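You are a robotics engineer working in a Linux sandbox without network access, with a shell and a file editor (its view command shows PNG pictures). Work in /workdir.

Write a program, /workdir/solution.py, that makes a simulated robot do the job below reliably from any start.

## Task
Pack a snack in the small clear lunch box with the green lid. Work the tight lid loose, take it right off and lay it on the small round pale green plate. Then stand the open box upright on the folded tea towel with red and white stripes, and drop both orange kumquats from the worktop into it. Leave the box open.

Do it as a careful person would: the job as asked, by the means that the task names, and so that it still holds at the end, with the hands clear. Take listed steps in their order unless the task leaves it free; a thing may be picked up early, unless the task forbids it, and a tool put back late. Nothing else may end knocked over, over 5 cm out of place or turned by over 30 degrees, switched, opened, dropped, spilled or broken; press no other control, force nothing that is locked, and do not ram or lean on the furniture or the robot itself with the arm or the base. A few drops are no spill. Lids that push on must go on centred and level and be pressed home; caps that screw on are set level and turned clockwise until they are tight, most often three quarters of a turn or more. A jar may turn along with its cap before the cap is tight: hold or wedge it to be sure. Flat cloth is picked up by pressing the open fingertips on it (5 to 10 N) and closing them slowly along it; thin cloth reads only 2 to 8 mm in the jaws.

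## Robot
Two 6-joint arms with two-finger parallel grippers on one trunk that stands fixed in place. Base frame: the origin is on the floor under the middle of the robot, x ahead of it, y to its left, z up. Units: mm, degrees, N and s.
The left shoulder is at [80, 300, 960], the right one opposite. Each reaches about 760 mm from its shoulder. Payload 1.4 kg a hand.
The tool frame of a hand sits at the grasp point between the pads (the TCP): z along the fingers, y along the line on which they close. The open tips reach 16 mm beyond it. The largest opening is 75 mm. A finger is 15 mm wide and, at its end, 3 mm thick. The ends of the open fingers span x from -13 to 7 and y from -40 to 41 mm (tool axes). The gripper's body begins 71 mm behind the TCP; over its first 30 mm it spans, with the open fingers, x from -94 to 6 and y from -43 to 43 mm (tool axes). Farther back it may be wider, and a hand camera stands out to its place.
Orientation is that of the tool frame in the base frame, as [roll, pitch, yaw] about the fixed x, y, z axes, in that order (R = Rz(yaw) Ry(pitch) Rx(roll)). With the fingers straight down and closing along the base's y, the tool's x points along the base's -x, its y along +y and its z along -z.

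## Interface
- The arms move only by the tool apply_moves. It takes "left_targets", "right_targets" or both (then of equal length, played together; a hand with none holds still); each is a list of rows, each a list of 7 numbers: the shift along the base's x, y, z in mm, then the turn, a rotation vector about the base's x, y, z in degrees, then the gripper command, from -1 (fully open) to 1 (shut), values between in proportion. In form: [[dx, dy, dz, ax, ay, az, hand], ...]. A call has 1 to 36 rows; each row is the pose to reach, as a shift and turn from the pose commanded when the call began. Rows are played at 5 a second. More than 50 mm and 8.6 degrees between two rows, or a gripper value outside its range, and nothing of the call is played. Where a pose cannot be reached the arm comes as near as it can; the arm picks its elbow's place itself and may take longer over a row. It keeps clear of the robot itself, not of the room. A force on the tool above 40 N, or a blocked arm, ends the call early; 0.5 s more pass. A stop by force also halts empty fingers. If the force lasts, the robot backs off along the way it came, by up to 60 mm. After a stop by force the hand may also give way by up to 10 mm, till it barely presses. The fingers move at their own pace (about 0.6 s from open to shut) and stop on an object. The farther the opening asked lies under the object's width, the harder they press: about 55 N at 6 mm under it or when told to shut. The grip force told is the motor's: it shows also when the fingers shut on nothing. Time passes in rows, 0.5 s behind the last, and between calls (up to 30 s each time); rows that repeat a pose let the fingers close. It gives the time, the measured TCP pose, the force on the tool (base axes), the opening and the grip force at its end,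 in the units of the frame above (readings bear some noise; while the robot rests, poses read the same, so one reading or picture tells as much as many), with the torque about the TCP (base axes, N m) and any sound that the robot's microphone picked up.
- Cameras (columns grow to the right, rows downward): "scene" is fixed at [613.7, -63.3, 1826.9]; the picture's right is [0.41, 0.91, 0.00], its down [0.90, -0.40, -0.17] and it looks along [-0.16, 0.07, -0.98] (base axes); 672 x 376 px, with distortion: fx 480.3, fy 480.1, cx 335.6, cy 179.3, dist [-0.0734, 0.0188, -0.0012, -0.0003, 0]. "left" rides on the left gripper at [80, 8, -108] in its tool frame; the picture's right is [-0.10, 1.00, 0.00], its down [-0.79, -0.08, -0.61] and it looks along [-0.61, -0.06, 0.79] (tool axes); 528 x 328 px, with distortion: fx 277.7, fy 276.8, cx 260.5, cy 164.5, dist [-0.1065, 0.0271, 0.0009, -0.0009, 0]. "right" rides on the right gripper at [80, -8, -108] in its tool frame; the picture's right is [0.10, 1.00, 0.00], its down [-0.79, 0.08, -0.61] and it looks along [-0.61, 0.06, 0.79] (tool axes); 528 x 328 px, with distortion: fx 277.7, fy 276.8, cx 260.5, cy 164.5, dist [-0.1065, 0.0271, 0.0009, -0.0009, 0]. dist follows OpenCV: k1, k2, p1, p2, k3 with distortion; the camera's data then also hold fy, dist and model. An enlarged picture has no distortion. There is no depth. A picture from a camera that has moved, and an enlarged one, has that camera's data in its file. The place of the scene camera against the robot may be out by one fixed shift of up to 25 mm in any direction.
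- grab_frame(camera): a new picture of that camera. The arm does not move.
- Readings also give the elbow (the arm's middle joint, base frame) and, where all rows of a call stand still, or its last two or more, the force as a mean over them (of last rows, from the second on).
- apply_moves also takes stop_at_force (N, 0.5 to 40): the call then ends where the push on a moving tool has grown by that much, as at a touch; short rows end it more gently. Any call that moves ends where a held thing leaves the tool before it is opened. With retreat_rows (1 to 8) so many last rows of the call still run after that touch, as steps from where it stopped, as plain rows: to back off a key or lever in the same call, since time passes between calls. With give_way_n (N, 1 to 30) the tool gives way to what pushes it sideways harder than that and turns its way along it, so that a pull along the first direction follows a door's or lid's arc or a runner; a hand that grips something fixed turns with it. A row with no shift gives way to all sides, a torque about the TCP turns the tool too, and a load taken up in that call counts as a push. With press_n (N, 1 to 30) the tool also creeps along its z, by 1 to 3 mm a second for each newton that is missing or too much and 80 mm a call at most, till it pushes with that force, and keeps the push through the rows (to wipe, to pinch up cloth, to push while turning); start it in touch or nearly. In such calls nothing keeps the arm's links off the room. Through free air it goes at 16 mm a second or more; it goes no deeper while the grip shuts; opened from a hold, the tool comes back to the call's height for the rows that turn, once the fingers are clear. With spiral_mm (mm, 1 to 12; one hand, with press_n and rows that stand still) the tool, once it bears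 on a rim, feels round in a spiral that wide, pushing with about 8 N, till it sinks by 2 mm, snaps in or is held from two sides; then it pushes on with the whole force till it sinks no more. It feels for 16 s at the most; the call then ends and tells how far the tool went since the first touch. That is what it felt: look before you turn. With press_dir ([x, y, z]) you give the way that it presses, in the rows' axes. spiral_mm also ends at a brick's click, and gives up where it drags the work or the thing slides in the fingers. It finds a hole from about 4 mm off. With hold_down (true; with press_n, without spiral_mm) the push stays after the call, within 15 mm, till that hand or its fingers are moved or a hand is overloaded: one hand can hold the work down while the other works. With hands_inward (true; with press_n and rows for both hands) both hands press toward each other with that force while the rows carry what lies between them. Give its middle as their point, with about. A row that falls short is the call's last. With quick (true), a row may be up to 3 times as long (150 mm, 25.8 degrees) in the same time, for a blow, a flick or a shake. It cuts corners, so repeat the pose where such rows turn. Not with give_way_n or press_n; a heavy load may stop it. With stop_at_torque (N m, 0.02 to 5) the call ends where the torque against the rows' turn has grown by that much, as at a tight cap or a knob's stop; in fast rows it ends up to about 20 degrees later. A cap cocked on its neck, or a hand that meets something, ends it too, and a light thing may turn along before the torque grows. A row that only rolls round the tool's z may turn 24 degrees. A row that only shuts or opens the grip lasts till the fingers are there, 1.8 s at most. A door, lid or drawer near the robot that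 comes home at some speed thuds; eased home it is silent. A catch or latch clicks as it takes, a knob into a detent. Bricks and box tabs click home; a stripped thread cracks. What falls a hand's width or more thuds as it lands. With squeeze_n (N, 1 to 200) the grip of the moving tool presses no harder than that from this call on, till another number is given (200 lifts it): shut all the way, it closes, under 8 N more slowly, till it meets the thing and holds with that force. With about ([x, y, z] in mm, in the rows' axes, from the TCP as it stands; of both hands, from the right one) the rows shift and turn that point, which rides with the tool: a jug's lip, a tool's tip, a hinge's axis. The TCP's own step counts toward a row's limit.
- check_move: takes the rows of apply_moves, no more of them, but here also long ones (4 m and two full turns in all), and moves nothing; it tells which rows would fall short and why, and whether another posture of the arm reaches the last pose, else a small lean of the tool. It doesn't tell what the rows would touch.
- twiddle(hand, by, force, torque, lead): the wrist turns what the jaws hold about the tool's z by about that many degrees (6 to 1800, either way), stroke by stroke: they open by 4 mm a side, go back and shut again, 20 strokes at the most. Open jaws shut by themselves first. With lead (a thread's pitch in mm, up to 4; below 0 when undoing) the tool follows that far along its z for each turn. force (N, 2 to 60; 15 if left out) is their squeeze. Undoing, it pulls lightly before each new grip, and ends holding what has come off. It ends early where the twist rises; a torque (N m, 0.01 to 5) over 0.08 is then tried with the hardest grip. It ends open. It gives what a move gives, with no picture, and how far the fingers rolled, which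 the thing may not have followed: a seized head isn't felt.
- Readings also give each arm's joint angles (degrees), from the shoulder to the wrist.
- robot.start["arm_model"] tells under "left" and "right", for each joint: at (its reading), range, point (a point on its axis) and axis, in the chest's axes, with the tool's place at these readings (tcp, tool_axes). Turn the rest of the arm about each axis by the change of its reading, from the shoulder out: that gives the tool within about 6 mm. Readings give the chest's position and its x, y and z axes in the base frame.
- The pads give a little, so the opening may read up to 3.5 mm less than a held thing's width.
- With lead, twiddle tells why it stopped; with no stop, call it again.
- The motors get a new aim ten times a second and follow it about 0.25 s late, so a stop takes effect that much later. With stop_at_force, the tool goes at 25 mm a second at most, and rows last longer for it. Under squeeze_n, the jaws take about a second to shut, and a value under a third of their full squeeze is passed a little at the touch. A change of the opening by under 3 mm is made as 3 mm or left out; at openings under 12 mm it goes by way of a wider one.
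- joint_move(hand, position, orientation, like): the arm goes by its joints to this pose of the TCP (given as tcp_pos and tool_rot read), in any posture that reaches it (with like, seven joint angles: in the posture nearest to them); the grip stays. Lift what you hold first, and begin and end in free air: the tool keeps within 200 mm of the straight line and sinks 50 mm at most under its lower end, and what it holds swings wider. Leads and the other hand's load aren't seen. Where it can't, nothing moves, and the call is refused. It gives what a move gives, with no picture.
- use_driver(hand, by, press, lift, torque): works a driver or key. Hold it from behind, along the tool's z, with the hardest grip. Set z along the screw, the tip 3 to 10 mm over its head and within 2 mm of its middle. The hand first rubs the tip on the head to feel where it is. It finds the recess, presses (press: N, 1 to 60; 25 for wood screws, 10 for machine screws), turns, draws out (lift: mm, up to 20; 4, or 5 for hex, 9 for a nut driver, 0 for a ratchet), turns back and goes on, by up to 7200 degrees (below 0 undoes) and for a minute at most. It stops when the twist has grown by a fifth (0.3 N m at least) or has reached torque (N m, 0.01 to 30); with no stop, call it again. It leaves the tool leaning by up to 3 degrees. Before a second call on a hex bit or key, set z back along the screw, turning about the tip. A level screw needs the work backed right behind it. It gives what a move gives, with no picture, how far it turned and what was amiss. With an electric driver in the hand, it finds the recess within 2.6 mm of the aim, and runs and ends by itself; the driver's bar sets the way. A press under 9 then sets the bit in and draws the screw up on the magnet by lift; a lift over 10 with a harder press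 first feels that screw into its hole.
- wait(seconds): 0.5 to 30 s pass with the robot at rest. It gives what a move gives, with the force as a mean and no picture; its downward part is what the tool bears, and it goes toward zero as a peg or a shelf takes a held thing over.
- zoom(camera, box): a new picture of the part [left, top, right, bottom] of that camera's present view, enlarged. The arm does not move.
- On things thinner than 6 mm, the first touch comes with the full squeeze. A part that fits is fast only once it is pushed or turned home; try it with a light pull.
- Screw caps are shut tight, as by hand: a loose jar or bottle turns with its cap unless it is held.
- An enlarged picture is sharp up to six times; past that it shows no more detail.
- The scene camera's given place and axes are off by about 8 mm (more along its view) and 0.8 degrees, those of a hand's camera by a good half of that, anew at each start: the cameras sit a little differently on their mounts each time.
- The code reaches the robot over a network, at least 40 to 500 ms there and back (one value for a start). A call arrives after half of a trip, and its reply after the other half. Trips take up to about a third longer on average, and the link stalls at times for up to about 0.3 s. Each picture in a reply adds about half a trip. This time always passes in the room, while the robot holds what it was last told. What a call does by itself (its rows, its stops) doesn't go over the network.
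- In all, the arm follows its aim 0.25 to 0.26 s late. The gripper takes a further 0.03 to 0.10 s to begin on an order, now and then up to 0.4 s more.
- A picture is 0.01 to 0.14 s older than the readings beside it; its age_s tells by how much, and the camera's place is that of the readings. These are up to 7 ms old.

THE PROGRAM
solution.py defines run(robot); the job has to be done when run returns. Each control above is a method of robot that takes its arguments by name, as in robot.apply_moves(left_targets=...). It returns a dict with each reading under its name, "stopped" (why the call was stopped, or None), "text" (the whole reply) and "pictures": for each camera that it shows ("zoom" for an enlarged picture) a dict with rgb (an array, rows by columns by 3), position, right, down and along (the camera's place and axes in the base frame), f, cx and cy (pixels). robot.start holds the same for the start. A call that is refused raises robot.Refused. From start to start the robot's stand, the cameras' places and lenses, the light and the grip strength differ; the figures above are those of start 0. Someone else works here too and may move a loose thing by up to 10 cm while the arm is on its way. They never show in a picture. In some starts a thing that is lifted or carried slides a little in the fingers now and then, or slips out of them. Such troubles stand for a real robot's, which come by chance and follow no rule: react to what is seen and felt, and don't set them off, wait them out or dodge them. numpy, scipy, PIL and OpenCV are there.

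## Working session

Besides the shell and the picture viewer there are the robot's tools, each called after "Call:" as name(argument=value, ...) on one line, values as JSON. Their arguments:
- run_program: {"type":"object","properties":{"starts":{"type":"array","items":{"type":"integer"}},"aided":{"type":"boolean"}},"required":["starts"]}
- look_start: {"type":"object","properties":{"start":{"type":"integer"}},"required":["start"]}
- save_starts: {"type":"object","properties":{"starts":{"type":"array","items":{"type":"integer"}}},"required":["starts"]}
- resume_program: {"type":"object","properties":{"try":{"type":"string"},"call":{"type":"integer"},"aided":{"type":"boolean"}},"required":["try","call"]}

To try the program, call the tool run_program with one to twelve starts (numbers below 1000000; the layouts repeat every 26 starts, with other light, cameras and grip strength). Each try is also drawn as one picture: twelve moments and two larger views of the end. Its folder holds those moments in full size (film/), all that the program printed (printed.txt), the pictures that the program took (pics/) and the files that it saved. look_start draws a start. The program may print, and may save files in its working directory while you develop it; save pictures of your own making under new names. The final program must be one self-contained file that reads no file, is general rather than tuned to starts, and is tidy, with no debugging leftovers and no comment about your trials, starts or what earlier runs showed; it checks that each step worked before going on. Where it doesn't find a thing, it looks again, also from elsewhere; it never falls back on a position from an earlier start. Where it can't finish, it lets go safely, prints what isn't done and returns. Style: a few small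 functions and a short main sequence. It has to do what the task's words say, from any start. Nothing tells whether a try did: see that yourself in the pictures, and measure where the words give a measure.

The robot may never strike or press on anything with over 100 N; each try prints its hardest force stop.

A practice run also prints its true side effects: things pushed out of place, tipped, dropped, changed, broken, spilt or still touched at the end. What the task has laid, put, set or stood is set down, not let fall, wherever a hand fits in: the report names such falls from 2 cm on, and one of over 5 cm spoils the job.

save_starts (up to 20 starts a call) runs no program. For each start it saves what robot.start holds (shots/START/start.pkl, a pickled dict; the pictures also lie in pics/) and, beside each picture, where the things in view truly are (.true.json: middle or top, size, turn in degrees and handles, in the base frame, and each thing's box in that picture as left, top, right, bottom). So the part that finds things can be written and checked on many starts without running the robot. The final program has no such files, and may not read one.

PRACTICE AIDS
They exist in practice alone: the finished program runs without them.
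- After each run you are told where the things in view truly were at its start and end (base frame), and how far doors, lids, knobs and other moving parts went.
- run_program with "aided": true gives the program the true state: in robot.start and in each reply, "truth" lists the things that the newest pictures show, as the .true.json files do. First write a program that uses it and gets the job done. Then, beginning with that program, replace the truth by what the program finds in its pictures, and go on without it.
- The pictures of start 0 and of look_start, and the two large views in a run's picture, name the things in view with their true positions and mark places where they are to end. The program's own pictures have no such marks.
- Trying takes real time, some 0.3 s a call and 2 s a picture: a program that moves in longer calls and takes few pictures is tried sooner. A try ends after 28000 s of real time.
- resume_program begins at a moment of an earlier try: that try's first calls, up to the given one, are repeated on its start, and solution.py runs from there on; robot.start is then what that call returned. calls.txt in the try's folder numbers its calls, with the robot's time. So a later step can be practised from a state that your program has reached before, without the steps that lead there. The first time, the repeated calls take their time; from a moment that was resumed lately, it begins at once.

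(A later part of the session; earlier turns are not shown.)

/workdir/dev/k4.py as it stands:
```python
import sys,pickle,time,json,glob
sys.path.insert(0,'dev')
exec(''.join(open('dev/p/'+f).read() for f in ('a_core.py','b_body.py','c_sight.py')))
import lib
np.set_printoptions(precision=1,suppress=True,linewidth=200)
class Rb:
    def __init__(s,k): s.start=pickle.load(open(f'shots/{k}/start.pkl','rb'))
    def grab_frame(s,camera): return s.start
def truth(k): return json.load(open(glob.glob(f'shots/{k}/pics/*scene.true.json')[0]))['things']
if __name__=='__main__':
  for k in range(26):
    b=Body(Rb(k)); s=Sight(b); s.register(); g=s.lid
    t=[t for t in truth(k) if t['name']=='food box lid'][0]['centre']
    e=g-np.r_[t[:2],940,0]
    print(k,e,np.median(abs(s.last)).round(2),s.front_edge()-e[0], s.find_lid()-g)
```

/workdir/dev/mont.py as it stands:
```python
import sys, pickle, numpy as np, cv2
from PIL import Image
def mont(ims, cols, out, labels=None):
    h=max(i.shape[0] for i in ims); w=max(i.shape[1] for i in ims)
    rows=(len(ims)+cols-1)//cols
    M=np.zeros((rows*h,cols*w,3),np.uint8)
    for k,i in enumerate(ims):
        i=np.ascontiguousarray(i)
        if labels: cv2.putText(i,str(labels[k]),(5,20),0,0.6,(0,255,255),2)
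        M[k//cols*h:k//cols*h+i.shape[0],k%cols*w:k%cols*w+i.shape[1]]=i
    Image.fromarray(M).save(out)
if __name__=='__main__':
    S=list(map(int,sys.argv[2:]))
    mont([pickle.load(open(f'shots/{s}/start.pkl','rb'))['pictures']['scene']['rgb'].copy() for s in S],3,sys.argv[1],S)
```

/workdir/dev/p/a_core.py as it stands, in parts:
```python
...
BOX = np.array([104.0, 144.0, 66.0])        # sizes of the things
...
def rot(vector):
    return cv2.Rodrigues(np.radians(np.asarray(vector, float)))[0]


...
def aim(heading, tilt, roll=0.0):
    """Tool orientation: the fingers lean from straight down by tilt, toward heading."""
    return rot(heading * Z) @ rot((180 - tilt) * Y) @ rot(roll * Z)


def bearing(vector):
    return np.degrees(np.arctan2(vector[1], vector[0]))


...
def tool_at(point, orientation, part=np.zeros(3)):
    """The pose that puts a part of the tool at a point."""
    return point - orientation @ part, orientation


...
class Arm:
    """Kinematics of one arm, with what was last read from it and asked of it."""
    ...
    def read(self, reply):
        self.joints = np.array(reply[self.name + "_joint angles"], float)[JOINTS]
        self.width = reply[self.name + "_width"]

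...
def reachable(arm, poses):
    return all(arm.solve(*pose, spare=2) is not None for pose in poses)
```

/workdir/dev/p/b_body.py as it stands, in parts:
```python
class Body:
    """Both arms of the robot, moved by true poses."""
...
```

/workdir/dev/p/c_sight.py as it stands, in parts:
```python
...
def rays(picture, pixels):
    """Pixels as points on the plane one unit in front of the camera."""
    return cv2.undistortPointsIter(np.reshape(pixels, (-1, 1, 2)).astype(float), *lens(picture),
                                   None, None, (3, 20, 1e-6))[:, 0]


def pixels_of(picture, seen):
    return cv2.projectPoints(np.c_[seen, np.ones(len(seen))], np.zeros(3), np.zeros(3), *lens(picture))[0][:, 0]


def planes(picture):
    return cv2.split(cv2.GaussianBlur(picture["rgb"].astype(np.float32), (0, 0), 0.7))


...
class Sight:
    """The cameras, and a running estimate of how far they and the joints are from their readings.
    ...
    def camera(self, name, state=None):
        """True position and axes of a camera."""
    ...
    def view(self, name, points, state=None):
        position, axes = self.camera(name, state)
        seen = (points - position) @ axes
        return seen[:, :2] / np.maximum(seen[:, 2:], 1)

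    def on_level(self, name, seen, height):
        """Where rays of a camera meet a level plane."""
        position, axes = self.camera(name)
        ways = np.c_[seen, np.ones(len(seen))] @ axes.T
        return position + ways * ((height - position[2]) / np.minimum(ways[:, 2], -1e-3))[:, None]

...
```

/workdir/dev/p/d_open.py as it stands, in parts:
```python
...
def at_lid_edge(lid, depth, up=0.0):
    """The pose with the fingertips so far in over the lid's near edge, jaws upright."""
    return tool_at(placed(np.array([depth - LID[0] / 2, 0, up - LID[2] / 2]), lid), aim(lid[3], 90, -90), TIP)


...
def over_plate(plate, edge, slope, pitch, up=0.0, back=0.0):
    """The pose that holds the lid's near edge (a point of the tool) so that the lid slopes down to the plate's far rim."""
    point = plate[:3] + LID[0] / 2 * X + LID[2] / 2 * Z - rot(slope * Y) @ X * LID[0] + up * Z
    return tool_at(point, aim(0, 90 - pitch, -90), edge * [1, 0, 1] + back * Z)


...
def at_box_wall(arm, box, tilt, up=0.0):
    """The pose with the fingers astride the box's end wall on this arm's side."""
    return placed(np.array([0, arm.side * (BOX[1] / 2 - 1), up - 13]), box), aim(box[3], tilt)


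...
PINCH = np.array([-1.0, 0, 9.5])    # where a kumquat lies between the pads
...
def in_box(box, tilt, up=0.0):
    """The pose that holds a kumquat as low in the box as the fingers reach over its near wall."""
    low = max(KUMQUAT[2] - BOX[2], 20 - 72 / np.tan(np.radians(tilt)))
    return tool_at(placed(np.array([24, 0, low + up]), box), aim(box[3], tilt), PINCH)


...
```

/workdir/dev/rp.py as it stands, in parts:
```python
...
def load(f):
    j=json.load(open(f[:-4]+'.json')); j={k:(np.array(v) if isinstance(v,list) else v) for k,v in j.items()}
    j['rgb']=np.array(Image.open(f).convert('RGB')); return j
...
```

```bash
cd /workdir; for k in 4 7 8 11 12 13 14 15; do echo "== $k: flicks $(grep -c 'loosen_lid:617<' runs/032_start$k/log.txt) $(sed -n '/CK cal/,/CK loose/p' runs/032_start$k/log.txt | grep 'T food box' | tail -4 | tr -s ' ' | tr '\n' ';')"; done; sed -n '/CK loose/,$p' runs/032_start7/log.txt | cut -c1-130
```

```text
== 4: flicks 3  T food box [623, -33, 903] y0 t0; T food box lid [623, -33, 938] y0 t0; T food box lid [623, -33, 942] y-2 t3; T food box lid [622, -33, 939] y-1 t0;
== 7: flicks 4  T food box lid [621, -35, 938] y-1 t0; T food box lid [622, -34, 942] y-2 t3; T food box [619, -35, 903] y-1 t0; T food box lid [619, -35, 939] y-1 t0;
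== 8: flicks 3  T food box [621, -86, 903] y-1 t0; T food box lid [621, -86, 938] y-1 t0; T food box lid [621, -86, 940] y1 t1; T food box [619, -86, 903] y-2 t0;
== 11: flicks 3  T food box lid [618, -82, 938] y2 t0; T food box lid [619, -83, 942] y0 t3; T food box [614, -86, 903] y5 t0; T food box lid [614, -86, 939] y6 t0;
== 12: flicks 2  T food box lid [621, -131, 942] y-2 t3; T food box [617, -130, 903] y-4 t0; T food box lid [617, -129, 939] y-5 t0;
== 13: flicks 2  T food box [622, -31, 903] y0 t0; T food box lid [622, -31, 938] y0 t0; T food box lid [623, -30, 941] y-1 t2; T food box lid [622, -29, 939] y-2 t0;
== 14: flicks 4  T food box lid [622, -80, 938] y-1 t0; T food box lid [621, -81, 944] y-1 t5; T food box [619, -80, 903] y-1 t0; T food box lid [618, -80, 939] y-1 t0;
== 15: flicks 2  T food box lid [622, -131, 941] y-1 t1; T food box lid [620, -130, 939] y-1 t0;
CK loose call 51
53   see plate scene [ 591.  -225.   889.9   38.4] [1.0, 1.02]
54   see lid scene [608.  -26.7 939.9  -0.1] [1.0, 1.01]
55 83s home_in:561<take_lid:639 r [481.4 -24.3 995.8] w23.9 F[1 1 0]
56   see lid scene [608.1 -26.7 939.9  -0. ] [1.0, 1.0]
57   refine right True [609.2 -25.2 939.5  -1.2]
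58 84s take_lid:642<lay_lid:668 r [541.  -24.3 939.3] w23.9 F[-3 -3  2]
59 86s take_lid:642<lay_lid:668 r [542.9 -23.4 933.6] w23.9 F[-3 -4  4]
60 86s take_lid:642<lay_lid:668 r [541.5 -24.6 933.2] w23.9 F[ 2  2 -2]
61 88s take_lid:642<lay_lid:668 r [541.7 -24.1 936.2] w23.9 F[ 0  3 -3]
      T food box [621, -35, 903] y-1 t0
      T food box lid [621, -35, 939] y-1 t0
62 89s take_lid:643<lay_lid:668 r [561.2 -23.5 943.9] w23.9 F[-4 -3  3]
63 92s grip:249<take_lid:644 r [562.4 -22.5 942.3] w2.8 F[-1 -1  1]
      T food box lid [621, -36, 945] y-2 t1
64 93s take_lid:646<lay_lid:668 r [560.8 -24.6 948.9] w2.8 F[ 2  3 -3]
      T food box lid [598, -36, 949] y-2 t1
65 94s take_lid:646<lay_lid:668 r [537.  -23.4 952.1] w2.8 F[ 3  1 -2]
      T food box lid [597, -37, 939] y-2 t2
66 95s take_lid:646<lay_lid:668 r [535.1 -24.2 940.2] w2.8 F[0 0 2]
67 97s let_go:256<take_lid:647 r [535.4 -25.1 936.5] w20.5 F[0 0 1]
68   see lid scene [583.7 -30.6 939.5  -0.6] [1.0, 1.0]
69 98s take_lid:649<lay_lid:668 r [546.4 -30.4 934.4] w20.5 F[-2 -2  1]
      T food box lid [599, -37, 939] y-3 t2
70 100s grip:249<take_lid:650 r [548.2 -28.5 939.8] w3.1 F[-2  0  1]
      T food box lid [599, -38, 959] y-3 t1
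71 101s take_lid:651<lay_lid:668 r [548.  -31.  961.8] w3.1 F[ 3  3 -3]
72   see lid scene [585.7 -31.7 963.9  -1.5] [0.95, 1.0]
73   see plate scene [ 589.9 -226.   889.9   38.2] [1.0, 1.02]
      T food box lid [604, -239, 962] y-5 t0
74 104s home_in:561<lay_lid:669 r [ 555.  -227.1  962.8] w3.1 F[ 3  1 -2]
75   see plate scene [0.21, 0.18]
      T food box lid [603, -237, 923] y-4 t10
76 106s lay_lid:671<persist:768 r [ 555.1 -225.6  930.8] w3.1 F[ 0 -1 -4]
      T food box lid [602, -237, 901] y-4 t9
77 107s lay_lid:672<persist:768 r [ 553.5 -225.3  909.1] w3.1 F[-1 -1 -1]
      T food box lid [601, -237, 898] y-4 t6
78 108s let_go:256<lay_lid:673 r [ 553.2 -226.3  908.6] w15.8 F[0 0 3]
      T food box lid [602, -237, 892] y-4 t0
79 110s lay_lid:674<persist:768 r [ 547.2 -226.   897.1] w23.9 F[ 1  0 -2]
80 112s lay_lid:675<persist:768 r [ 512.2 -225.9  917.6] w23.9 F[ 6  2 -3]
82   see lid scene [ 592.7 -233.3  893.5   -3. ] [1.0, 1.02]
CK laid call 82
83   see box scene [610.5 -29.5 935.5  -0.9] [1.0, 1.0]
84   see tea towel scene [643.1 177.1 886.5 -89.3] [0.65, 0.97]
85 120s home_in:561<stand_box:699 l [625.   38.8 966.5] w36.0 F[ 1 -1  2]
86   see box scene [0.22, 0.39]
87 121s stand_box:700<persist:768 l [625.   41.1 905.3] w36.0 F[10 -7  2]
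88 123s stand_box:700<persist:768 l [613.8  46.7 894.9] w36.0 F[ 7 -4  1]
89 124s stand_box:700<persist:768 l [622.5  39.9 911. ] w36.0 F[-1  1  0]
      T food box [622, -37, 903] y-2 t0
90 127s grip:249<stand_box:701 l [624.   38.7 918. ] w2.5 F[-3  2  1]
      T food box [619, -25, 954] y-1 t0
91 128s stand_box:702<persist:768 l [625.7  46.6 968.7] w2.5 F[-7  4 -3]
92   see tea towel scene [643.2 177.  886.5 -88.8] [0.63, 0.93]
      T food box [654, 173, 926] y0 t1
93 131s stand_box:704<persist:768 l [651.  252.1 942.6] w2.5 F[ 7 -1  2]
      T food box [654, 171, 935] y0 t0
94 132s stand_box:704<persist:768 l [651.6 248.6 951.9] w2.5 F[ 5 -1  1]
      T food box [664, 169, 920] y0 t0
      T folded tea towel [667, 169, 878] y0 t0
95 134s stand_box:705<persist:768 l [661.8 247.3 934. ] w2.5 F[-1  0  4]
96 135s let_go:256<stand_box:706 l [661.4 247.  934.7] w11.5 F[1 0 1]
97 137s stand_box:707<persist:768 l [656.1 247.9 964.6] w30.4 F[ 1  0 -2]
99   see box scene [649.3 178.  952.5   1. ] [1.0, 1.04]
CK stood call 99
100   see kumquat scene [512.8 155.6 895.5   6.6] [514.4  75.8 895.5  -2.8] [1.0, 0.9]
101 143s home_in:561<pack_kumquat:730 l [519.6 153.  916.4] w55.8 F[-4  2 -1]
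102   see kumquat left [515.1 157.3 895.5  79.6] [518.6  72.7 895.5  34.3] [0.94, 0.92]
103 145s pack_kumquat:731<persist:768 l [522.1 153.4 874.9] w55.8 F[ 1 -1  2]
104 146s pack_kumquat:731<persist:768 l [522.2 154.9 874.1] w55.8 F[0 0 2]
105 147s pack_kumquat:731<persist:768 l [522.1 154.8 874.1] w55.8 F[ 0 -1  1]
106 148s pack_kumquat:731<persist:768 l [522.4 155.7 874. ] w55.8 F[ 0 -1  0]
107 149s pack_kumquat:731<persist:768 l [522.8 154.6 875.5] w55.8 F[ 1 -1  0]
108 152s grip:249<pack_kumquat:732 l [522.9 154.8 875.6] w25.7 F[1 0 0]
      T kum1 [524, 151, 990] y-2 t1
109 154s pack_kumquat:733<persist:768 l [519.4 156.3 983. ] w25.7 F[ 0  0 -3]
      T kum1 [674, 172, 975] y10 t3
110 156s pack_kumquat:735<persist:768 l [674.8 177.5 968.4] w25.7 F[-8  2 -4]
      T food box [667, 169, 920] y0 t0
      T folded tea towel [670, 168, 878] y-1 t0
      T kum1 [683, 171, 904] y10 t1
111 158s pack_kumquat:736<persist:768 l [679.6 180.  896.4] w25.4 F[ 8 -2  3]
112 160s let_go:256<pack_kumquat:737 l [679.  180.  896.5] w45.0 F[0 0 1]
113 161s pack_kumquat:738<persist:768 l [672.5 178.5 952.9] w45.0 F[-6  2 -2]
115   see kumquat scene [672.4 181.8 895.5 -69.1] [514.4  75.7 895.5  -8.8] [1.0, 0.89]
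116 168s home_in:561<pack_kumquat:730 l [518.   76.1 912.4] w55.8 F[-4  2 -2]
117   see kumquat left [519.7  75.7 895.5  31.2] [0.98, 0.96]
118 170s pack_kumquat:731<persist:768 l [526.   73.5 875.4] w55.8 F[0 0 2]
119 171s pack_kumquat:731<persist:768 l [526.4  73.7 875.2] w55.8 F[ 3 -2  2]
120 172s pack_kumquat:731<persist:768 l [525.7  73.2 875. ] w55.8 F[-1  0  2]
121 173s pack_kumquat:731<persist:768 l [526.4  73.6 875.1] w55.8 F[0 0 2]
122 174s pack_kumquat:731<persist:768 l [526.   72.5 875.1] w55.8 F[-1  0  1]
123 177s grip:249<pack_kumquat:732 l [526.3  72.2 875.3] w25.7 F[0 1 2]
      T kum0 [528, 71, 981] y0 t2
124 178s pack_kumquat:733<persist:768 l [525.1  74.6 973.8] w25.7 F[ 0  0 -1]
      T kum0 [671, 173, 971] y16 t3
125 181s pack_kumquat:735<persist:768 l [674.  175.3 964.5] w25.7 F[-9  3 -3]
      T kum0 [695, 168, 928] y12 t10
      T kum1 [690, 171, 904] y8 t29
126 182s pack_kumquat:736<persist:768 l [693.1 177.3 919.9] w25.7 F[ 8 -1  4]
      T kum0 [692, 166, 928] y16 t30
      T kum1 [697, 168, 903] y-7 t62
127 184s let_go:256<pack_kumquat:737 l [694.1 176.8 920.8] w31.6 F[-4  0 -1]
      T kum0 [671, 158, 903] y91 t126
      T kum1 [699, 169, 903] y-6 t65
128 185s pack_kumquat:738<persist:768 l [675.1 178.9 944.7] w44.6 F[ 6 -2  0]
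130   see kumquat scene [0.55, 0.26]
131   see box scene [651.7 178.7 952.5   1.1] [0.98, 1.04]
```

```bash
cd /workdir; for r in runs/032_start* runs/025_start{6,9,10}; do echo "$r: $(grep -E 'T kum. \[[0-9]+, -?[0-9]+, 88[0-9]\]' $r/log.txt | head -3 | tr -s ' ' | tr '\n' ';') | $(grep 'see kumquat scene' $r/log.txt | head -1 | cut -c20-)"; done; for k in 7 14; do sed -n '/CK cal/,/CK loose/p' runs/032_start$k/log.txt | grep -E "T food box \[|617|615|616" | cut -c1-140; done
```

```text
runs/032_start11:  | ene [526.4 100.3 893.5  12.9] [526.6  19.8 893.5   2.9] [1.0, 0.89]
runs/032_start12:  T kum1 [530, 52, 883] y-4 t0; | ene [526.2 -29.4 896.2   7.2] [526.2  51.8 896.2  10. ] [1.0, 0.96]
runs/032_start13:  | ene [528.8 149.1 891.3 -67.8] [529.4  69.7 891.3 -70.9] [0.76, 0.64]
runs/032_start14:  | cene [537.2  14.  891.4  14.1] [538.3  94.3 891.4 -85.5] [1.0, 0.9]
runs/032_start15:  T kum0 [528, -33, 883] y0 t12; | ene [526.9  54.3 893.6   6. ] [528.6 -25.6 893.6 -70.1] [1.0, 0.91]
runs/032_start4:  | ene [525.   73.7 890.8 -76.3] [524.7 153.4 890.8   7.8] [1.0, 1.03]
runs/032_start7:  | cene [512.8 155.6 895.5   6.6] [514.4  75.8 895.5  -2.8] [1.0, 0.9]
runs/032_start8:  T kum0 [531, 18, 883] y0 t0; | ene [516.3  99.3 893.5  13.9] [516.6  18.8 893.5  18.4] [1.0, 0.91]
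runs/025_start6:  T kum0 [530, -31, 883] y0 t4; T kum0 [528, -33, 882] y-1 t17; T kum0 [529, -36, 882] y-3 t28; | cene [530.  -31.8 895.1 -15. ] [531.9  60.2 895.1 -83.1] [1.0, 1.02]
runs/025_start9:  T kum0 [520, -41, 882] y19 t67; T kum0 [526, -36, 882] y3 t28; T kum0 [525, -38, 882] y1 t33; | ene [531.6  53.4 894.7 -71.7] [527.8 -32.4 894.7 -16.7] [1.0, 0.83]
runs/025_start10:  T kum0 [526, 65, 882] y-3 t28; T kum0 [528, 65, 882] y-2 t28; T kum0 [527, 68, 882] y1 t25; | ene [512.9  66.5 893.6  10. ] [513.9 151.8 893.6   2.7] [1.0, 1.06]
      T food box [622, -32, 903] y0 t0
30 48s squeeze:596<loosen_lid:616 l [588.5  50.6 922.6] w0.0 F[-3  3  3] | r [590.6 -92.6 920.7] w0.0 F[-1 -2  2]
31 50s squeeze:596<loosen_lid:616 l [588.2  47.5 922.9] w0.0 F[-1  7  1] | r [590.3 -89.6 921.9] w0.0 F[ 1 -8  1]
      T food box [624, -32, 908] y0 t5
32 51s loosen_lid:617<persist:768 l [590.   47.9 925.3] w19.5 F[0 7 1] | r [592.2 -90.  925.6] w19.8 F[ 1 -7  1]
      T food box [620, -31, 903] y0 t0
      T food box [621, -33, 903] y0 t0
37 56s squeeze:596<loosen_lid:616 l [588.8  49.4 924.3] w0.0 F[-4  4  2] | r [589.2 -93.4 921.4] w0.0 F[-4 -3  2]
38 57s squeeze:596<loosen_lid:616 l [587.8  44.8 924.8] w0.0 F[-3 11  2] | r [587.5 -89.6 921.1] w0.0 F[ -4 -11   2]
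      T food box [623, -32, 907] y-1 t5
39 59s loosen_lid:617<persist:768 l [589.6  46.2 925.8] w19.5 F[-2 11  1] | r [590.1 -89.7 925.8] w19.8 F[ -3 -11   2]
      T food box [619, -33, 903] y-1 t0
      T food box [621, -35, 903] y-1 t0
46 66s squeeze:596<loosen_lid:616 l [588.5  47.6 920.6] w0.0 F[-5  3  0] | r [585.4 -94.9 919.3] w0.0 F[-4 -3  2]
47 68s squeeze:596<loosen_lid:616 l [586.8  41.4 921. ] w0.0 F[-2 13  2] | r [584.1 -90.  920.2] w0.0 F[ -3 -13   2]
   !! 48 ['heard: pop'] None 69.3 loosen_lid:617<persist:768
48 69s loosen_lid:617<persist:768 l [590.9  42.7 927.4] w19.8 F[ 1 13  2] | r [588.1 -90.2 928. ] w19.8 F[ -2 -14   2]
      T food box [619, -35, 903] y-1 t0
33 59s squeeze:596<loosen_lid:616 l [606.5 -15.2 917.2] w0.0 F[-6  5  2] | r [ 606.8 -160.5  916.6] w0.0 F[-3 -2  1]
34 61s squeeze:596<loosen_lid:616 l [606.1 -18.5 918.9] w0.0 F[2 8 2] | r [ 606.2 -158.3  915.9] w0.0 F[-2 -8  1]
35 63s loosen_lid:617<persist:768 l [608.4 -17.3 921.2] w19.5 F[-2  9  2] | r [ 608.3 -159.3  918.6] w19.8 F[-2 -7  2]
42 71s squeeze:596<loosen_lid:616 l [606.8 -14.2 912.3] w0.0 F[-4  4  2] | r [ 605.3 -159.1  917.3] w0.0 F[-4 -2  2]
43 73s squeeze:596<loosen_lid:616 l [605.4 -17.6 913.7] w0.0 F[ 0 11  2] | r [ 603.4 -155.5  916.9] w0.0 F[  1 -11   2]
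      T food box [621, -79, 905] y-1 t2
44 75s loosen_lid:617<persist:768 l [608.3 -18.2 921.2] w19.6 F[-2 11  2] | r [ 606.  -157.7  919.9] w19.2 F[ -1 -10   2]
      T food box [619, -79, 903] y-1 t0
      T food box [622, -80, 903] y-1 t0
49 81s squeeze:596<loosen_lid:616 l [609.8 -16.1 922.3] w0.0 F[-3  3  2] | r [ 606.7 -160.7  916.1] w0.0 F[ 1 -3 -2]
50 83s squeeze:596<loosen_lid:616 l [607.  -20.5 923.2] w0.0 F[-3 16  3] | r [ 605.1 -156.3  915.6] w0.0 F[ -4 -12   3]
   !! 51 ['heard: pop'] None 85.0 loosen_lid:617<persist:768
51 85s loosen_lid:617<persist:768 l [609.5 -20.3 928.2] w19.8 F[-4 15  2] | r [ 609.  -157.1  923.2] w19.7 F[ -3 -12   2]
      T food box [619, -80, 903] y-1 t0
```

```bash
cd /workdir; cat > dev/k19.py <<'E'
from k4 import *
exec(open('dev/p/d_open.py').read())
b=Body(Rb(0)); ys=range(-240,300,30)
def tab(title,xs,f,tilts):
    print(title,list(ys))
    for x in xs:
        print(x,' '.join('/'.join(str(next((t for t in tilts if reachable(a,f(a,x,y,t))),'--')) for a in b.arms) for y in ys))
def kq(a,x,y,t):
    k=np.array([x,y,896.]); return [tool_at(k+(up-13)*Z,aim(0.6*bearing(k-a.points[0]),t),PINCH) for up in (0,115)]
tab('kumquat',(520,580,630,680),kq,(42,50,58))
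tab('wall',(560,620,660,720,760),lambda a,x,y,t:[at_box_wall(a,np.array([x,y,945,0.]),t,up) for up in (0,50)],range(45,81,5))
tab('inbox',(620,660,720,760),lambda a,x,y,t:[in_box(np.array([x,y,953,0.]),t,up) for up in (0,65)],range(45,81,5))
tab('lidedge',(560,620,720),lambda a,x,y,t:[at_lid_edge(np.array([x,y,940,0.]),d,up) for d,up in ((-70,60),(19,0),(-18,0))],[11])
ys=range(-440,-100,30)
tab('plate',(560,600,700),lambda a,x,y,t:[over_plate(np.array([x,y,890,0.]),np.array([0,0,-3.]),*o) for o in ((10,0,55),(10,10),(0,30,8,6),(0,30,10,45))],[11])
E
python3 dev/k19.py
```

```text
kumquat [-240, -210, -180, -150, -120, -90, -60, -30, 0, 30, 60, 90, 120, 150, 180, 210, 240, 270]
520 --/42 --/42 58/42 58/42 50/42 50/42 42/42 42/42 42/42 42/42 42/42 42/50 42/50 42/58 42/58 42/-- 42/-- 42/--
580 --/42 --/42 --/42 --/42 58/42 58/42 50/42 50/42 42/42 42/50 42/50 42/58 42/58 42/-- 42/-- 42/-- 42/-- 42/--
630 --/42 --/42 --/42 --/42 --/42 --/50 58/50 58/50 58/58 50/58 50/58 50/-- 42/-- 42/-- 42/-- 42/-- 42/-- 42/--
680 --/50 --/50 --/50 --/50 --/58 --/58 --/58 --/58 --/-- 58/-- 58/-- 58/-- 58/-- 50/-- 50/-- 50/-- 50/-- 50/--
wall [-240, -210, -180, -150, -120, -90, -60, -30, 0, 30, 60, 90, 120, 150, 180, 210, 240, 270]
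560 75/45 70/45 65/45 55/45 50/45 45/45 45/45 45/45 45/45 45/45 45/45 45/45 45/50 45/55 45/65 45/70 45/75 45/--
620 --/45 --/45 75/45 70/45 60/45 55/45 55/45 50/45 45/45 45/50 45/55 45/55 45/60 45/70 45/75 45/-- 45/-- 45/--
660 --/45 --/45 --/45 75/45 70/45 65/45 60/50 55/50 55/55 50/55 50/60 45/65 45/70 45/75 45/-- 45/-- 45/-- 45/--
720 --/55 --/55 --/55 --/55 --/60 80/60 75/60 70/65 65/65 65/70 60/75 60/80 60/-- 55/-- 55/-- 55/-- 55/-- 55/--
760 --/65 --/65 --/65 --/65 --/70 --/70 --/70 --/75 80/80 75/-- 70/-- 70/-- 70/-- 65/-- 65/-- 65/-- 65/-- 65/--
inbox [-240, -210, -180, -150, -120, -90, -60, -30, 0, 30, 60, 90, 120, 150, 180, 210, 240, 270]
620 --/45 --/45 --/45 --/45 --/45 75/45 70/50 65/55 60/60 55/65 50/70 45/75 45/-- 45/-- 45/-- 45/-- 45/-- 45/--
660 --/45 --/50 --/50 --/50 --/55 --/55 80/60 75/65 70/70 65/75 60/80 55/-- 55/-- 50/-- 50/-- 50/-- 45/-- 45/--
720 --/60 --/60 --/65 --/65 --/70 --/70 --/75 --/80 --/-- 80/-- 75/-- 70/-- 70/-- 65/-- 65/-- 60/-- 60/-- 60/--
760 --/75 --/75 --/75 --/80 --/80 --/-- --/-- --/-- --/-- --/-- --/-- --/-- 80/-- 80/-- 75/-- 75/-- 75/-- 70/--
lidedge [-240, -210, -180, -150, -120, -90, -60, -30, 0, 30, 60, 90, 120, 150, 180, 210, 240, 270]
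560 11/-- 11/-- 11/-- 11/-- 11/11 11/11 11/11 11/11 11/11 11/11 --/11 --/11 --/11 --/11 --/11 --/-- --/-- --/--
620 11/11 11/11 11/11 11/11 11/11 11/11 11/11 11/11 11/11 11/11 11/11 11/11 11/11 11/11 --/-- --/-- --/-- --/--
720 --/11 --/11 --/11 11/11 11/11 11/11 11/11 11/11 11/11 11/11 11/11 11/-- 11/-- 11/-- 11/-- 11/-- 11/-- 11/--
plate [-440, -410, -380, -350, -320, -290, -260, -230, -200, -170, -140, -110]
560 --/11 --/11 --/11 --/11 --/11 --/11 --/11 --/11 --/11 --/11 --/11 --/11
600 --/11 --/11 --/11 --/11 --/11 --/11 --/11 --/11 --/11 --/11 --/11 --/11
700 --/11 --/11 --/11 --/11 --/11 --/11 --/11 --/11 --/11 --/11 --/11 11/11
```

```bash
cd /workdir; cat > dev/dm.py <<'E'
from k4 import *
exec(open('dev/p/d_open.py').read())
def dumps(pattern):
    for f in sorted(glob.glob(pattern+'/dump.pkl')):
        for d in pickle.load(open(f,'rb')):
            b=Body.__new__(Body); b.arms=[]
            for x in d['arms']:
                a=Arm.__new__(Arm); a.__dict__.update(x); b.arms.append(a)
            b.left,b.right=b.arms
            s=Sight.__new__(Sight); s.body=b; s.state=d['state']; s.front=d['front']; s.mounts=d['mounts']; s.grab=lambda n,p=d['pic']:p
            yield f.split('/')[1],d,s
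E
cat > dev/k20.py <<'E'
from dm import *
from mont import mont
box=None; ims=[]; last=None
for run,d,s in list(dumps('runs/032*'))+list(dumps('runs/025_start[169]*')):
    if d['kind']=='box' and d['base']==17 and d['found']: box=d['found'][0]
    if d['kind']=='kumquat' and d['name']=='scene':
        pic=d['pic']; r,g,b=planes(pic); o=[]
        for thr in (0.46,0.55,0.62):
            m=(r>65)&(b<thr*g)&(g>0.5*r)&(g<1.1*r)
            px=np.argwhere(m)[:,::-1]; P=s.on_level('scene',rays(pic,px),box[2]-50)
            loc=(P-box[:3])@rot(box[3]*Z); n=(abs(loc[:,:2])<BOX[:2]/2).all(1).sum()
            mm=np.linalg.norm(box[:3]-50*Z-s.camera('scene')[0])/pic['f']
            o.append(round(n*mm*mm/(np.pi*13**2),2))
        if run!=last: print('\n',run,end=' '); last=run
        print(*o,end=' | ')
        if d['base']==20:
            u,v=pixels_of(pic,s.view('scene',box[None,:3]))[0].astype(int); im=np.pad(pic['rgb'],((60,60),(60,60),(0,0)))[v:v+120,u:u+120]
            ims.append(cv2.resize(im,None,fx=2,fy=2,interpolation=cv2.INTER_CUBIC))
mont(ims,6,'dev/v.png',['']*len(ims))
E
python3 dev/k20.py
```

```text
 032_start11 0.0 0.0 0.0 | 0.9 1.06 1.19 | 1.84 2.12 2.28 | 
 032_start12 0.0 0.0 0.0 | 0.91 1.07 1.16 | 1.82 2.07 2.25 | 
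 032_start13 0.0 0.0 0.0 | 0.7 0.88 1.0 | 0.81 1.05 1.29 | 
 032_start14 0.0 0.0 0.0 | 0.91 1.07 1.2 | 1.47 1.77 1.98 | 
 032_start15 0.0 0.0 0.0 | 0.85 1.03 1.14 | 1.78 2.03 2.29 | 
 032_start4 0.0 0.0 0.0 | 0.82 1.01 1.16 | 1.67 2.02 2.25 | 
 032_start7 0.0 0.0 0.0 | 0.95 1.13 1.22 | 1.77 2.1 2.3 | 
 032_start8 0.0 0.0 0.0 | 0.84 1.01 1.21 | 1.61 1.96 2.25 | 
 025_start10 0.0 0.0 0.0 | 0.96 1.11 1.23 | 1.87 2.15 2.35 | 
 025_start6 0.0 0.0 0.0 | 0.74 0.91 1.04 | 1.42 1.76 2.06 | 
 025_start9 0.0 0.0 0.0 | 0.96 1.08 1.24 | 1.34 1.6 1.92 | 
```

View /workdir/dev/v.png

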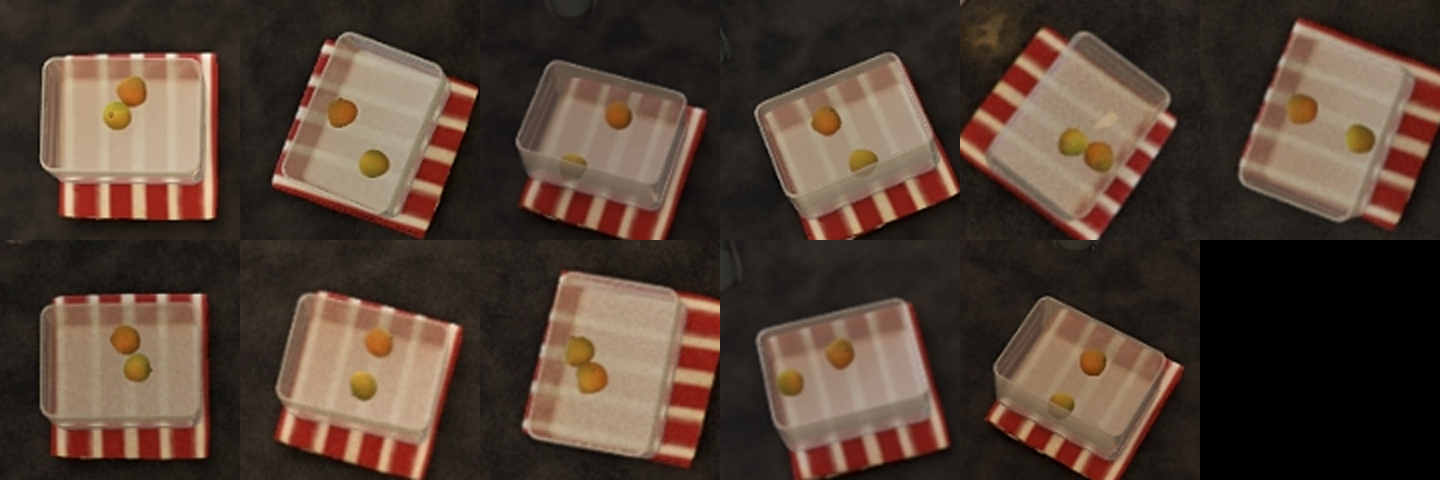

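```bash
cd /workdir; ls dev dev/p; cat dev/mk.sh; wc -l dev/p/*; cat dev/p/a_core.py dev/p/b_body.py
```

```text
dev:
c1.py
c2.py
c3.py
c4.py
cal_all.pkl
dm.py
e1.py
e10.py
e2.py
e3.py
e4.py
e5.py
e6.py
e7.py
e8.py
e9.py
f1.py
k1.py
k10.py
k11.py
k12.py
k13.py
k14.py
k15.py
k16.py
k17.py
k18.py
k19.py
k2.py
k20.py
k3.py
k4.py
k5.py
k6.py
k7.py
k8.py
k9.py
kin.py
lib.py
m1.png
m2.png
mk.sh
mont.py
p
pics.py
rp.py
rs.sh
t1.py
t2.py
t3.py
t4.py
t5.py
t6.py
t7.py
t_dbg.py
t_wrap.py
v.png
vis.py
x1.py
x2.py
x3.py
x_common.py

dev/p:
a_core.py
b_body.py
c_sight.py
d_open.py
#!/bin/sh
cd /workdir; cat dev/p/*.py "$@" > solution.py; python3 -m py_compile solution.py
  188 dev/p/a_core.py
   68 dev/p/b_body.py
  241 dev/p/c_sight.py
  276 dev/p/d_open.py
  773 total
"""Opens the lunch box, lays its lid on the plate, stands the box on the towel and puts the kumquats in.

Units are mm, degrees and N. A pose is a pair (position, rotation matrix) in the base frame.
"""
from collections import namedtuple
from contextlib import suppress

import cv2
import numpy as np
from scipy.optimize import least_squares

X, Y, Z = np.eye(3)
BOX = np.array([104.0, 144.0, 66.0])        # sizes of the things
LID = np.array([110.0, 150.0, 4.0])
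PLATE = np.array([160.0, 160.0, 20.0])
TOWEL = np.array([162.0, 158.0, 17.0])
KUMQUAT = np.array([26.0, 26.0, 26.0])

PRY_FORCES = 8, 11, 14, 17, 20

MAX_OPENING = 75.0
TIP = np.array([0.0, 0.0, 16.0])            # fingertips, in the tool frame
TIP_CORNER = np.array([-7.0, 0.0, 16.0])    # their corner away from the camera
JOINTS = [0, 1, 3, 4, 5, 6]                 # the readings hold a dummy third joint
STIFFNESS = np.array([80.0, 80.0, 80.0, 10.0, 10.0, 10.0])  # N m per radian
STILL, MAX_LAG = 0.12, 2.5                  # joint angles: too small to bother with; most that friction holds back


class Failed(Exception):
    """A step that could not be done."""


# ---------------------------------------------------------------- geometry

def rot(vector):
    return cv2.Rodrigues(np.radians(np.asarray(vector, float)))[0]


def rotvec(matrix):
    return np.degrees(cv2.Rodrigues(matrix)[0][:, 0])


def aim(heading, tilt, roll=0.0):
    """Tool orientation: the fingers lean from straight down by tilt, toward heading."""
    return rot(heading * Z) @ rot((180 - tilt) * Y) @ rot(roll * Z)


def bearing(vector):
    return np.degrees(np.arctan2(vector[1], vector[0]))


def apart(one, other):
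    return np.linalg.norm(one[:2] - other[:2])


def slab(size, radius, bevel):
    """Points that span a level slab with round corners and bevelled edges, from the middle of its top."""
    angles = np.radians(np.arange(5.625, 360, 11.25))
    ring = np.c_[np.cos(angles), np.sin(angles)]
    corners = np.sign(ring) * (np.array(size[:2]) / 2 - radius)
    levels = ((0, bevel), (-bevel, 0), (bevel - size[2], 0), (-size[2], bevel))
    return np.vstack([np.c_[corners + (radius - inset) * ring, np.full(len(ring), z)] for z, inset in levels])


def placed(points, place):
    """Points of a thing that stands at place = (x, y, z, yaw)."""
    return points @ rot(place[3] * Z).T + place[:3]


def tool_at(point, orientation, part=np.zeros(3)):
    """The pose that puts a part of the tool at a point."""
    return point - orientation @ part, orientation


def outside(model, points):
    """How far each 2D point lies outside the convex hull of the model points."""
    hull = model[cv2.convexHull((model * 1000).astype(np.float32), returnPoints=False)[:, 0]]
    edges = np.roll(hull, -1, 0) - hull
    normals = np.c_[edges[:, 1], -edges[:, 0]] / (np.linalg.norm(edges, axis=1)[:, None] + 1e-12)
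    return (points @ normals.T - (hull * normals).sum(1)).max(1)


def area(points):
    return cv2.contourArea(cv2.convexHull((points * 1000).astype(np.float32))) if len(points) > 2 else 0.0


def rectangle(points):
    """The place of the least rectangle round level points, with its long side along y; and its length."""
    centre, sides, angle = cv2.minAreaRect(points[:, :2].astype(np.float32))
    return np.r_[centre, points[0, 2], (angle + 90 * (sides[0] < sides[1])) % 180 - 90], max(sides)


def robust_fit(misfit, mean, root, coarse=None):
    """Values near mean (covariance root @ root.T) with the least misfit in pixels; also their covariance."""
    unit = np.eye(root.shape[1])
    u = np.zeros(len(unit))
    for scale in (40, 30, 20, 10, 5, 2.5, 1.2, 0.7, 0.7):
        measure = coarse if coarse and scale > 20 else misfit
        r = measure(mean + root @ u)
        slope = np.array([measure(mean + root @ (u + 1e-3 * e)) - r for e in unit]).T * 1e3
        weight = 1 / (scale ** 2 + r ** 2)
        hessian = slope.T @ (slope * weight[:, None]) + unit
        u -= np.linalg.solve(hessian, slope.T @ (weight * r) + u)
    return mean + root @ u, root @ np.linalg.solve(hessian, root.T)


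# ---------------------------------------------------------------- arms

class Arm:
    """Kinematics of one arm, with what was last read from it and asked of it."""

    def __init__(self, start, name):
        model = start["arm_model"][name]
        self.name = name
        self.side = 1 if name == "left" else -1
        self.zero, self.limits, self.axes, self.points = (
            np.array(model[key], float)[JOINTS] for key in ("at", "range", "axis", "point"))
        self.points += start["chest position"]
        self.tool = np.add(model["tcp"], start["chest position"]), np.transpose(model["tool_axes"])
        self.offsets = np.zeros(6)      # true joint angles less their readings
        self.lag = np.zeros((2, 6))     # how far a joint stops from its command, going down and going up
        self.read(start)
        self.command = self.joints.copy()
        self.opening = MAX_OPENING
        self.taken_at = None            # the pose in which the jaws took what they hold

    def read(self, reply):
        self.joints = np.array(reply[self.name + "_joint angles"], float)[JOINTS]
        self.width = reply[self.name + "_width"]

    def chain(self, joints):
        """Tool position and orientation, and each joint's axis and place."""
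        turn, shift, axes, places = np.eye(3), np.zeros(3), [], []
        for axis, point, angle in zip(self.axes, self.points, joints - self.zero):
            axes.append(turn @ axis)
            places.append(turn @ point + shift)
            turn = turn @ rot(axis * angle)
            shift = places[-1] - turn @ point
        return turn @ self.tool[0] + shift, turn @ self.tool[1], np.array(axes), np.array(places)

    def pose(self):
        return self.chain(self.joints + self.offsets)[:2]

    def solve(self, position, orientation, spare=0.5):
        """Joint readings that bring the tool to a pose, or None if it is out of reach."""
        def miss(joints):
            p, r = self.chain(joints + self.offsets)[:2]
            return np.r_[p - position, 3 * rotvec(r @ orientation.T)]
        fit = least_squares(miss, self.zero, bounds=(self.limits[:, 0] + spare, self.limits[:, 1] - spare))
        return fit.x if np.linalg.norm(fit.fun) < 0.5 else None

    def reach(self, position, orientation):
        joints = self.solve(position, orientation)
        if joints is None:
            raise Failed(f"the {self.name} hand cannot reach {np.round(position)}")
        return joints

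    def miss(self, joints):
        """Distance of the tool from where these readings would put it."""
        return np.linalg.norm(self.chain(joints)[0] - self.chain(self.joints)[0])

    def command_for(self, joints):
        """The command that ends at these readings in spite of friction."""
        way = joints - self.joints
        lag = np.where(way > 0, self.lag[1], self.lag[0])
        return joints + np.where(abs(way) > STILL, lag, self.command - self.joints)

    def learn_lag(self, way):
        for i in np.flatnonzero(abs(way) > STILL):
            self.lag[int(way[i] > 0), i] = np.clip(self.command[i] - self.joints[i], -MAX_LAG, MAX_LAG)

    def wind_up(self, joints, force):
        """How far the soft joints must be driven past a posture to push with the fingertips."""
        position, orientation, axes, places = self.chain(joints)
        torque = np.cross(axes, position + orientation @ TIP_CORNER - places) @ force / 1000
        return np.degrees(torque / STIFFNESS)

    def rows(self, command, opening, count):
        """Rows that take the joints evenly from the present command to a new one."""
        p0, r0 = self.chain(self.command)[:2]
        poses = [self.chain(q)[:2] for q in np.linspace(self.command, command, count + 1)[1:]]
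        jaw_rows = np.clip(abs(opening - self.opening) // 3.5, 1, count)
        grips = 1 - 2 * np.interp(np.arange(count) + 1, [0, jaw_rows], [self.opening, opening]) / MAX_OPENING
        return np.array([[*(p - p0), *rotvec(r @ r0.T), grip] for (p, r), grip in zip(poses, grips)])


def reachable(arm, poses):
    return all(arm.solve(*pose, spare=2) is not None for pose in poses)


class Body:
    """Both arms of the robot, moved by true poses."""

    def __init__(self, robot):
        self.robot = robot
        self.arms = self.left, self.right = [Arm(robot.start, name) for name in ("left", "right")]
        self.heard = ""

    def note(self, reply):
        self.heard += " ".join(line for line in reply["text"].splitlines() if line.startswith("heard"))
        return reply

    def play(self, commands, openings, step=30.0, least=1, **options):
        """Drive arms to joint commands and jaws to openings."""
        goals = {arm: (commands.get(arm, arm.command), openings.get(arm, arm.opening))
                 for arm in self.arms if arm in commands or arm in openings}
        strides = np.abs(np.diff([arm.rows(*goal, 8) for arm, goal in goals.items()], axis=1, prepend=0))
        pace = max(np.linalg.norm(strides[..., :3], axis=2).max() / step,
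                   np.linalg.norm(strides[..., 3:6], axis=2).max() / min(7.0, step / 3))
        count = max(least, int(8 * pace) + 1)
        if count > 35:
            half = {arm: (arm.command + goal[0]) / 2 for arm, goal in goals.items()}
            self.play(half, openings, step, **options)
            return self.play(commands, {}, step, **options)
        targets = {}
        for arm, goal in goals.items():
            rows = arm.rows(*goal, count).tolist()
            targets[arm.name + "_targets"] = rows + rows[-1:]
            arm.command, arm.opening = goal
        reply = self.note(self.robot.apply_moves(**targets, **options))
        for arm in self.arms:
            arm.read(reply)
            if reply["stopped"]:
                arm.command = arm.joints.copy()
        if reply["stopped"]:
            raise Failed(f"a move was stopped: {reply['stopped']}")

    def move(self, poses, opening=None, within=None, **options):
        """Move hands to poses through free air; with within, go on till they are that near."""
        goals = {arm: arm.reach(*pose) for arm, pose in poses.items()}
        openings = {} if opening is None else dict.fromkeys(poses, opening)
        for _ in range(5):
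            ways = {arm: goal - arm.joints for arm, goal in goals.items()}
            commands = {arm: arm.command_for(goal) for arm, goal in goals.items()}
            self.play(commands, openings, **options)
            for arm in goals:
                arm.learn_lag(ways[arm])
            if within is None or all(arm.miss(goal) < within for arm, goal in goals.items()):
                break

    def jaws(self, arms, opening, force):
        """Send jaws to an opening at their own pace."""
        for arm in arms:
            arm.opening = opening
        self.play({}, dict.fromkeys(arms, opening), least=2, squeeze_n=force)

    def grip(self, arm, force, thickness):
        """Shut the jaws on a thing that is at least so thick."""
        self.jaws([arm], 0, force)
        if arm.width < thickness:
            raise Failed(f"the {arm.name} hand took hold of nothing")
        arm.taken_at = arm.pose()

    def let_go(self, arm, opening):
        arm.opening, arm.taken_at = arm.width, None
        self.play({}, {arm: opening}, least=3)
```

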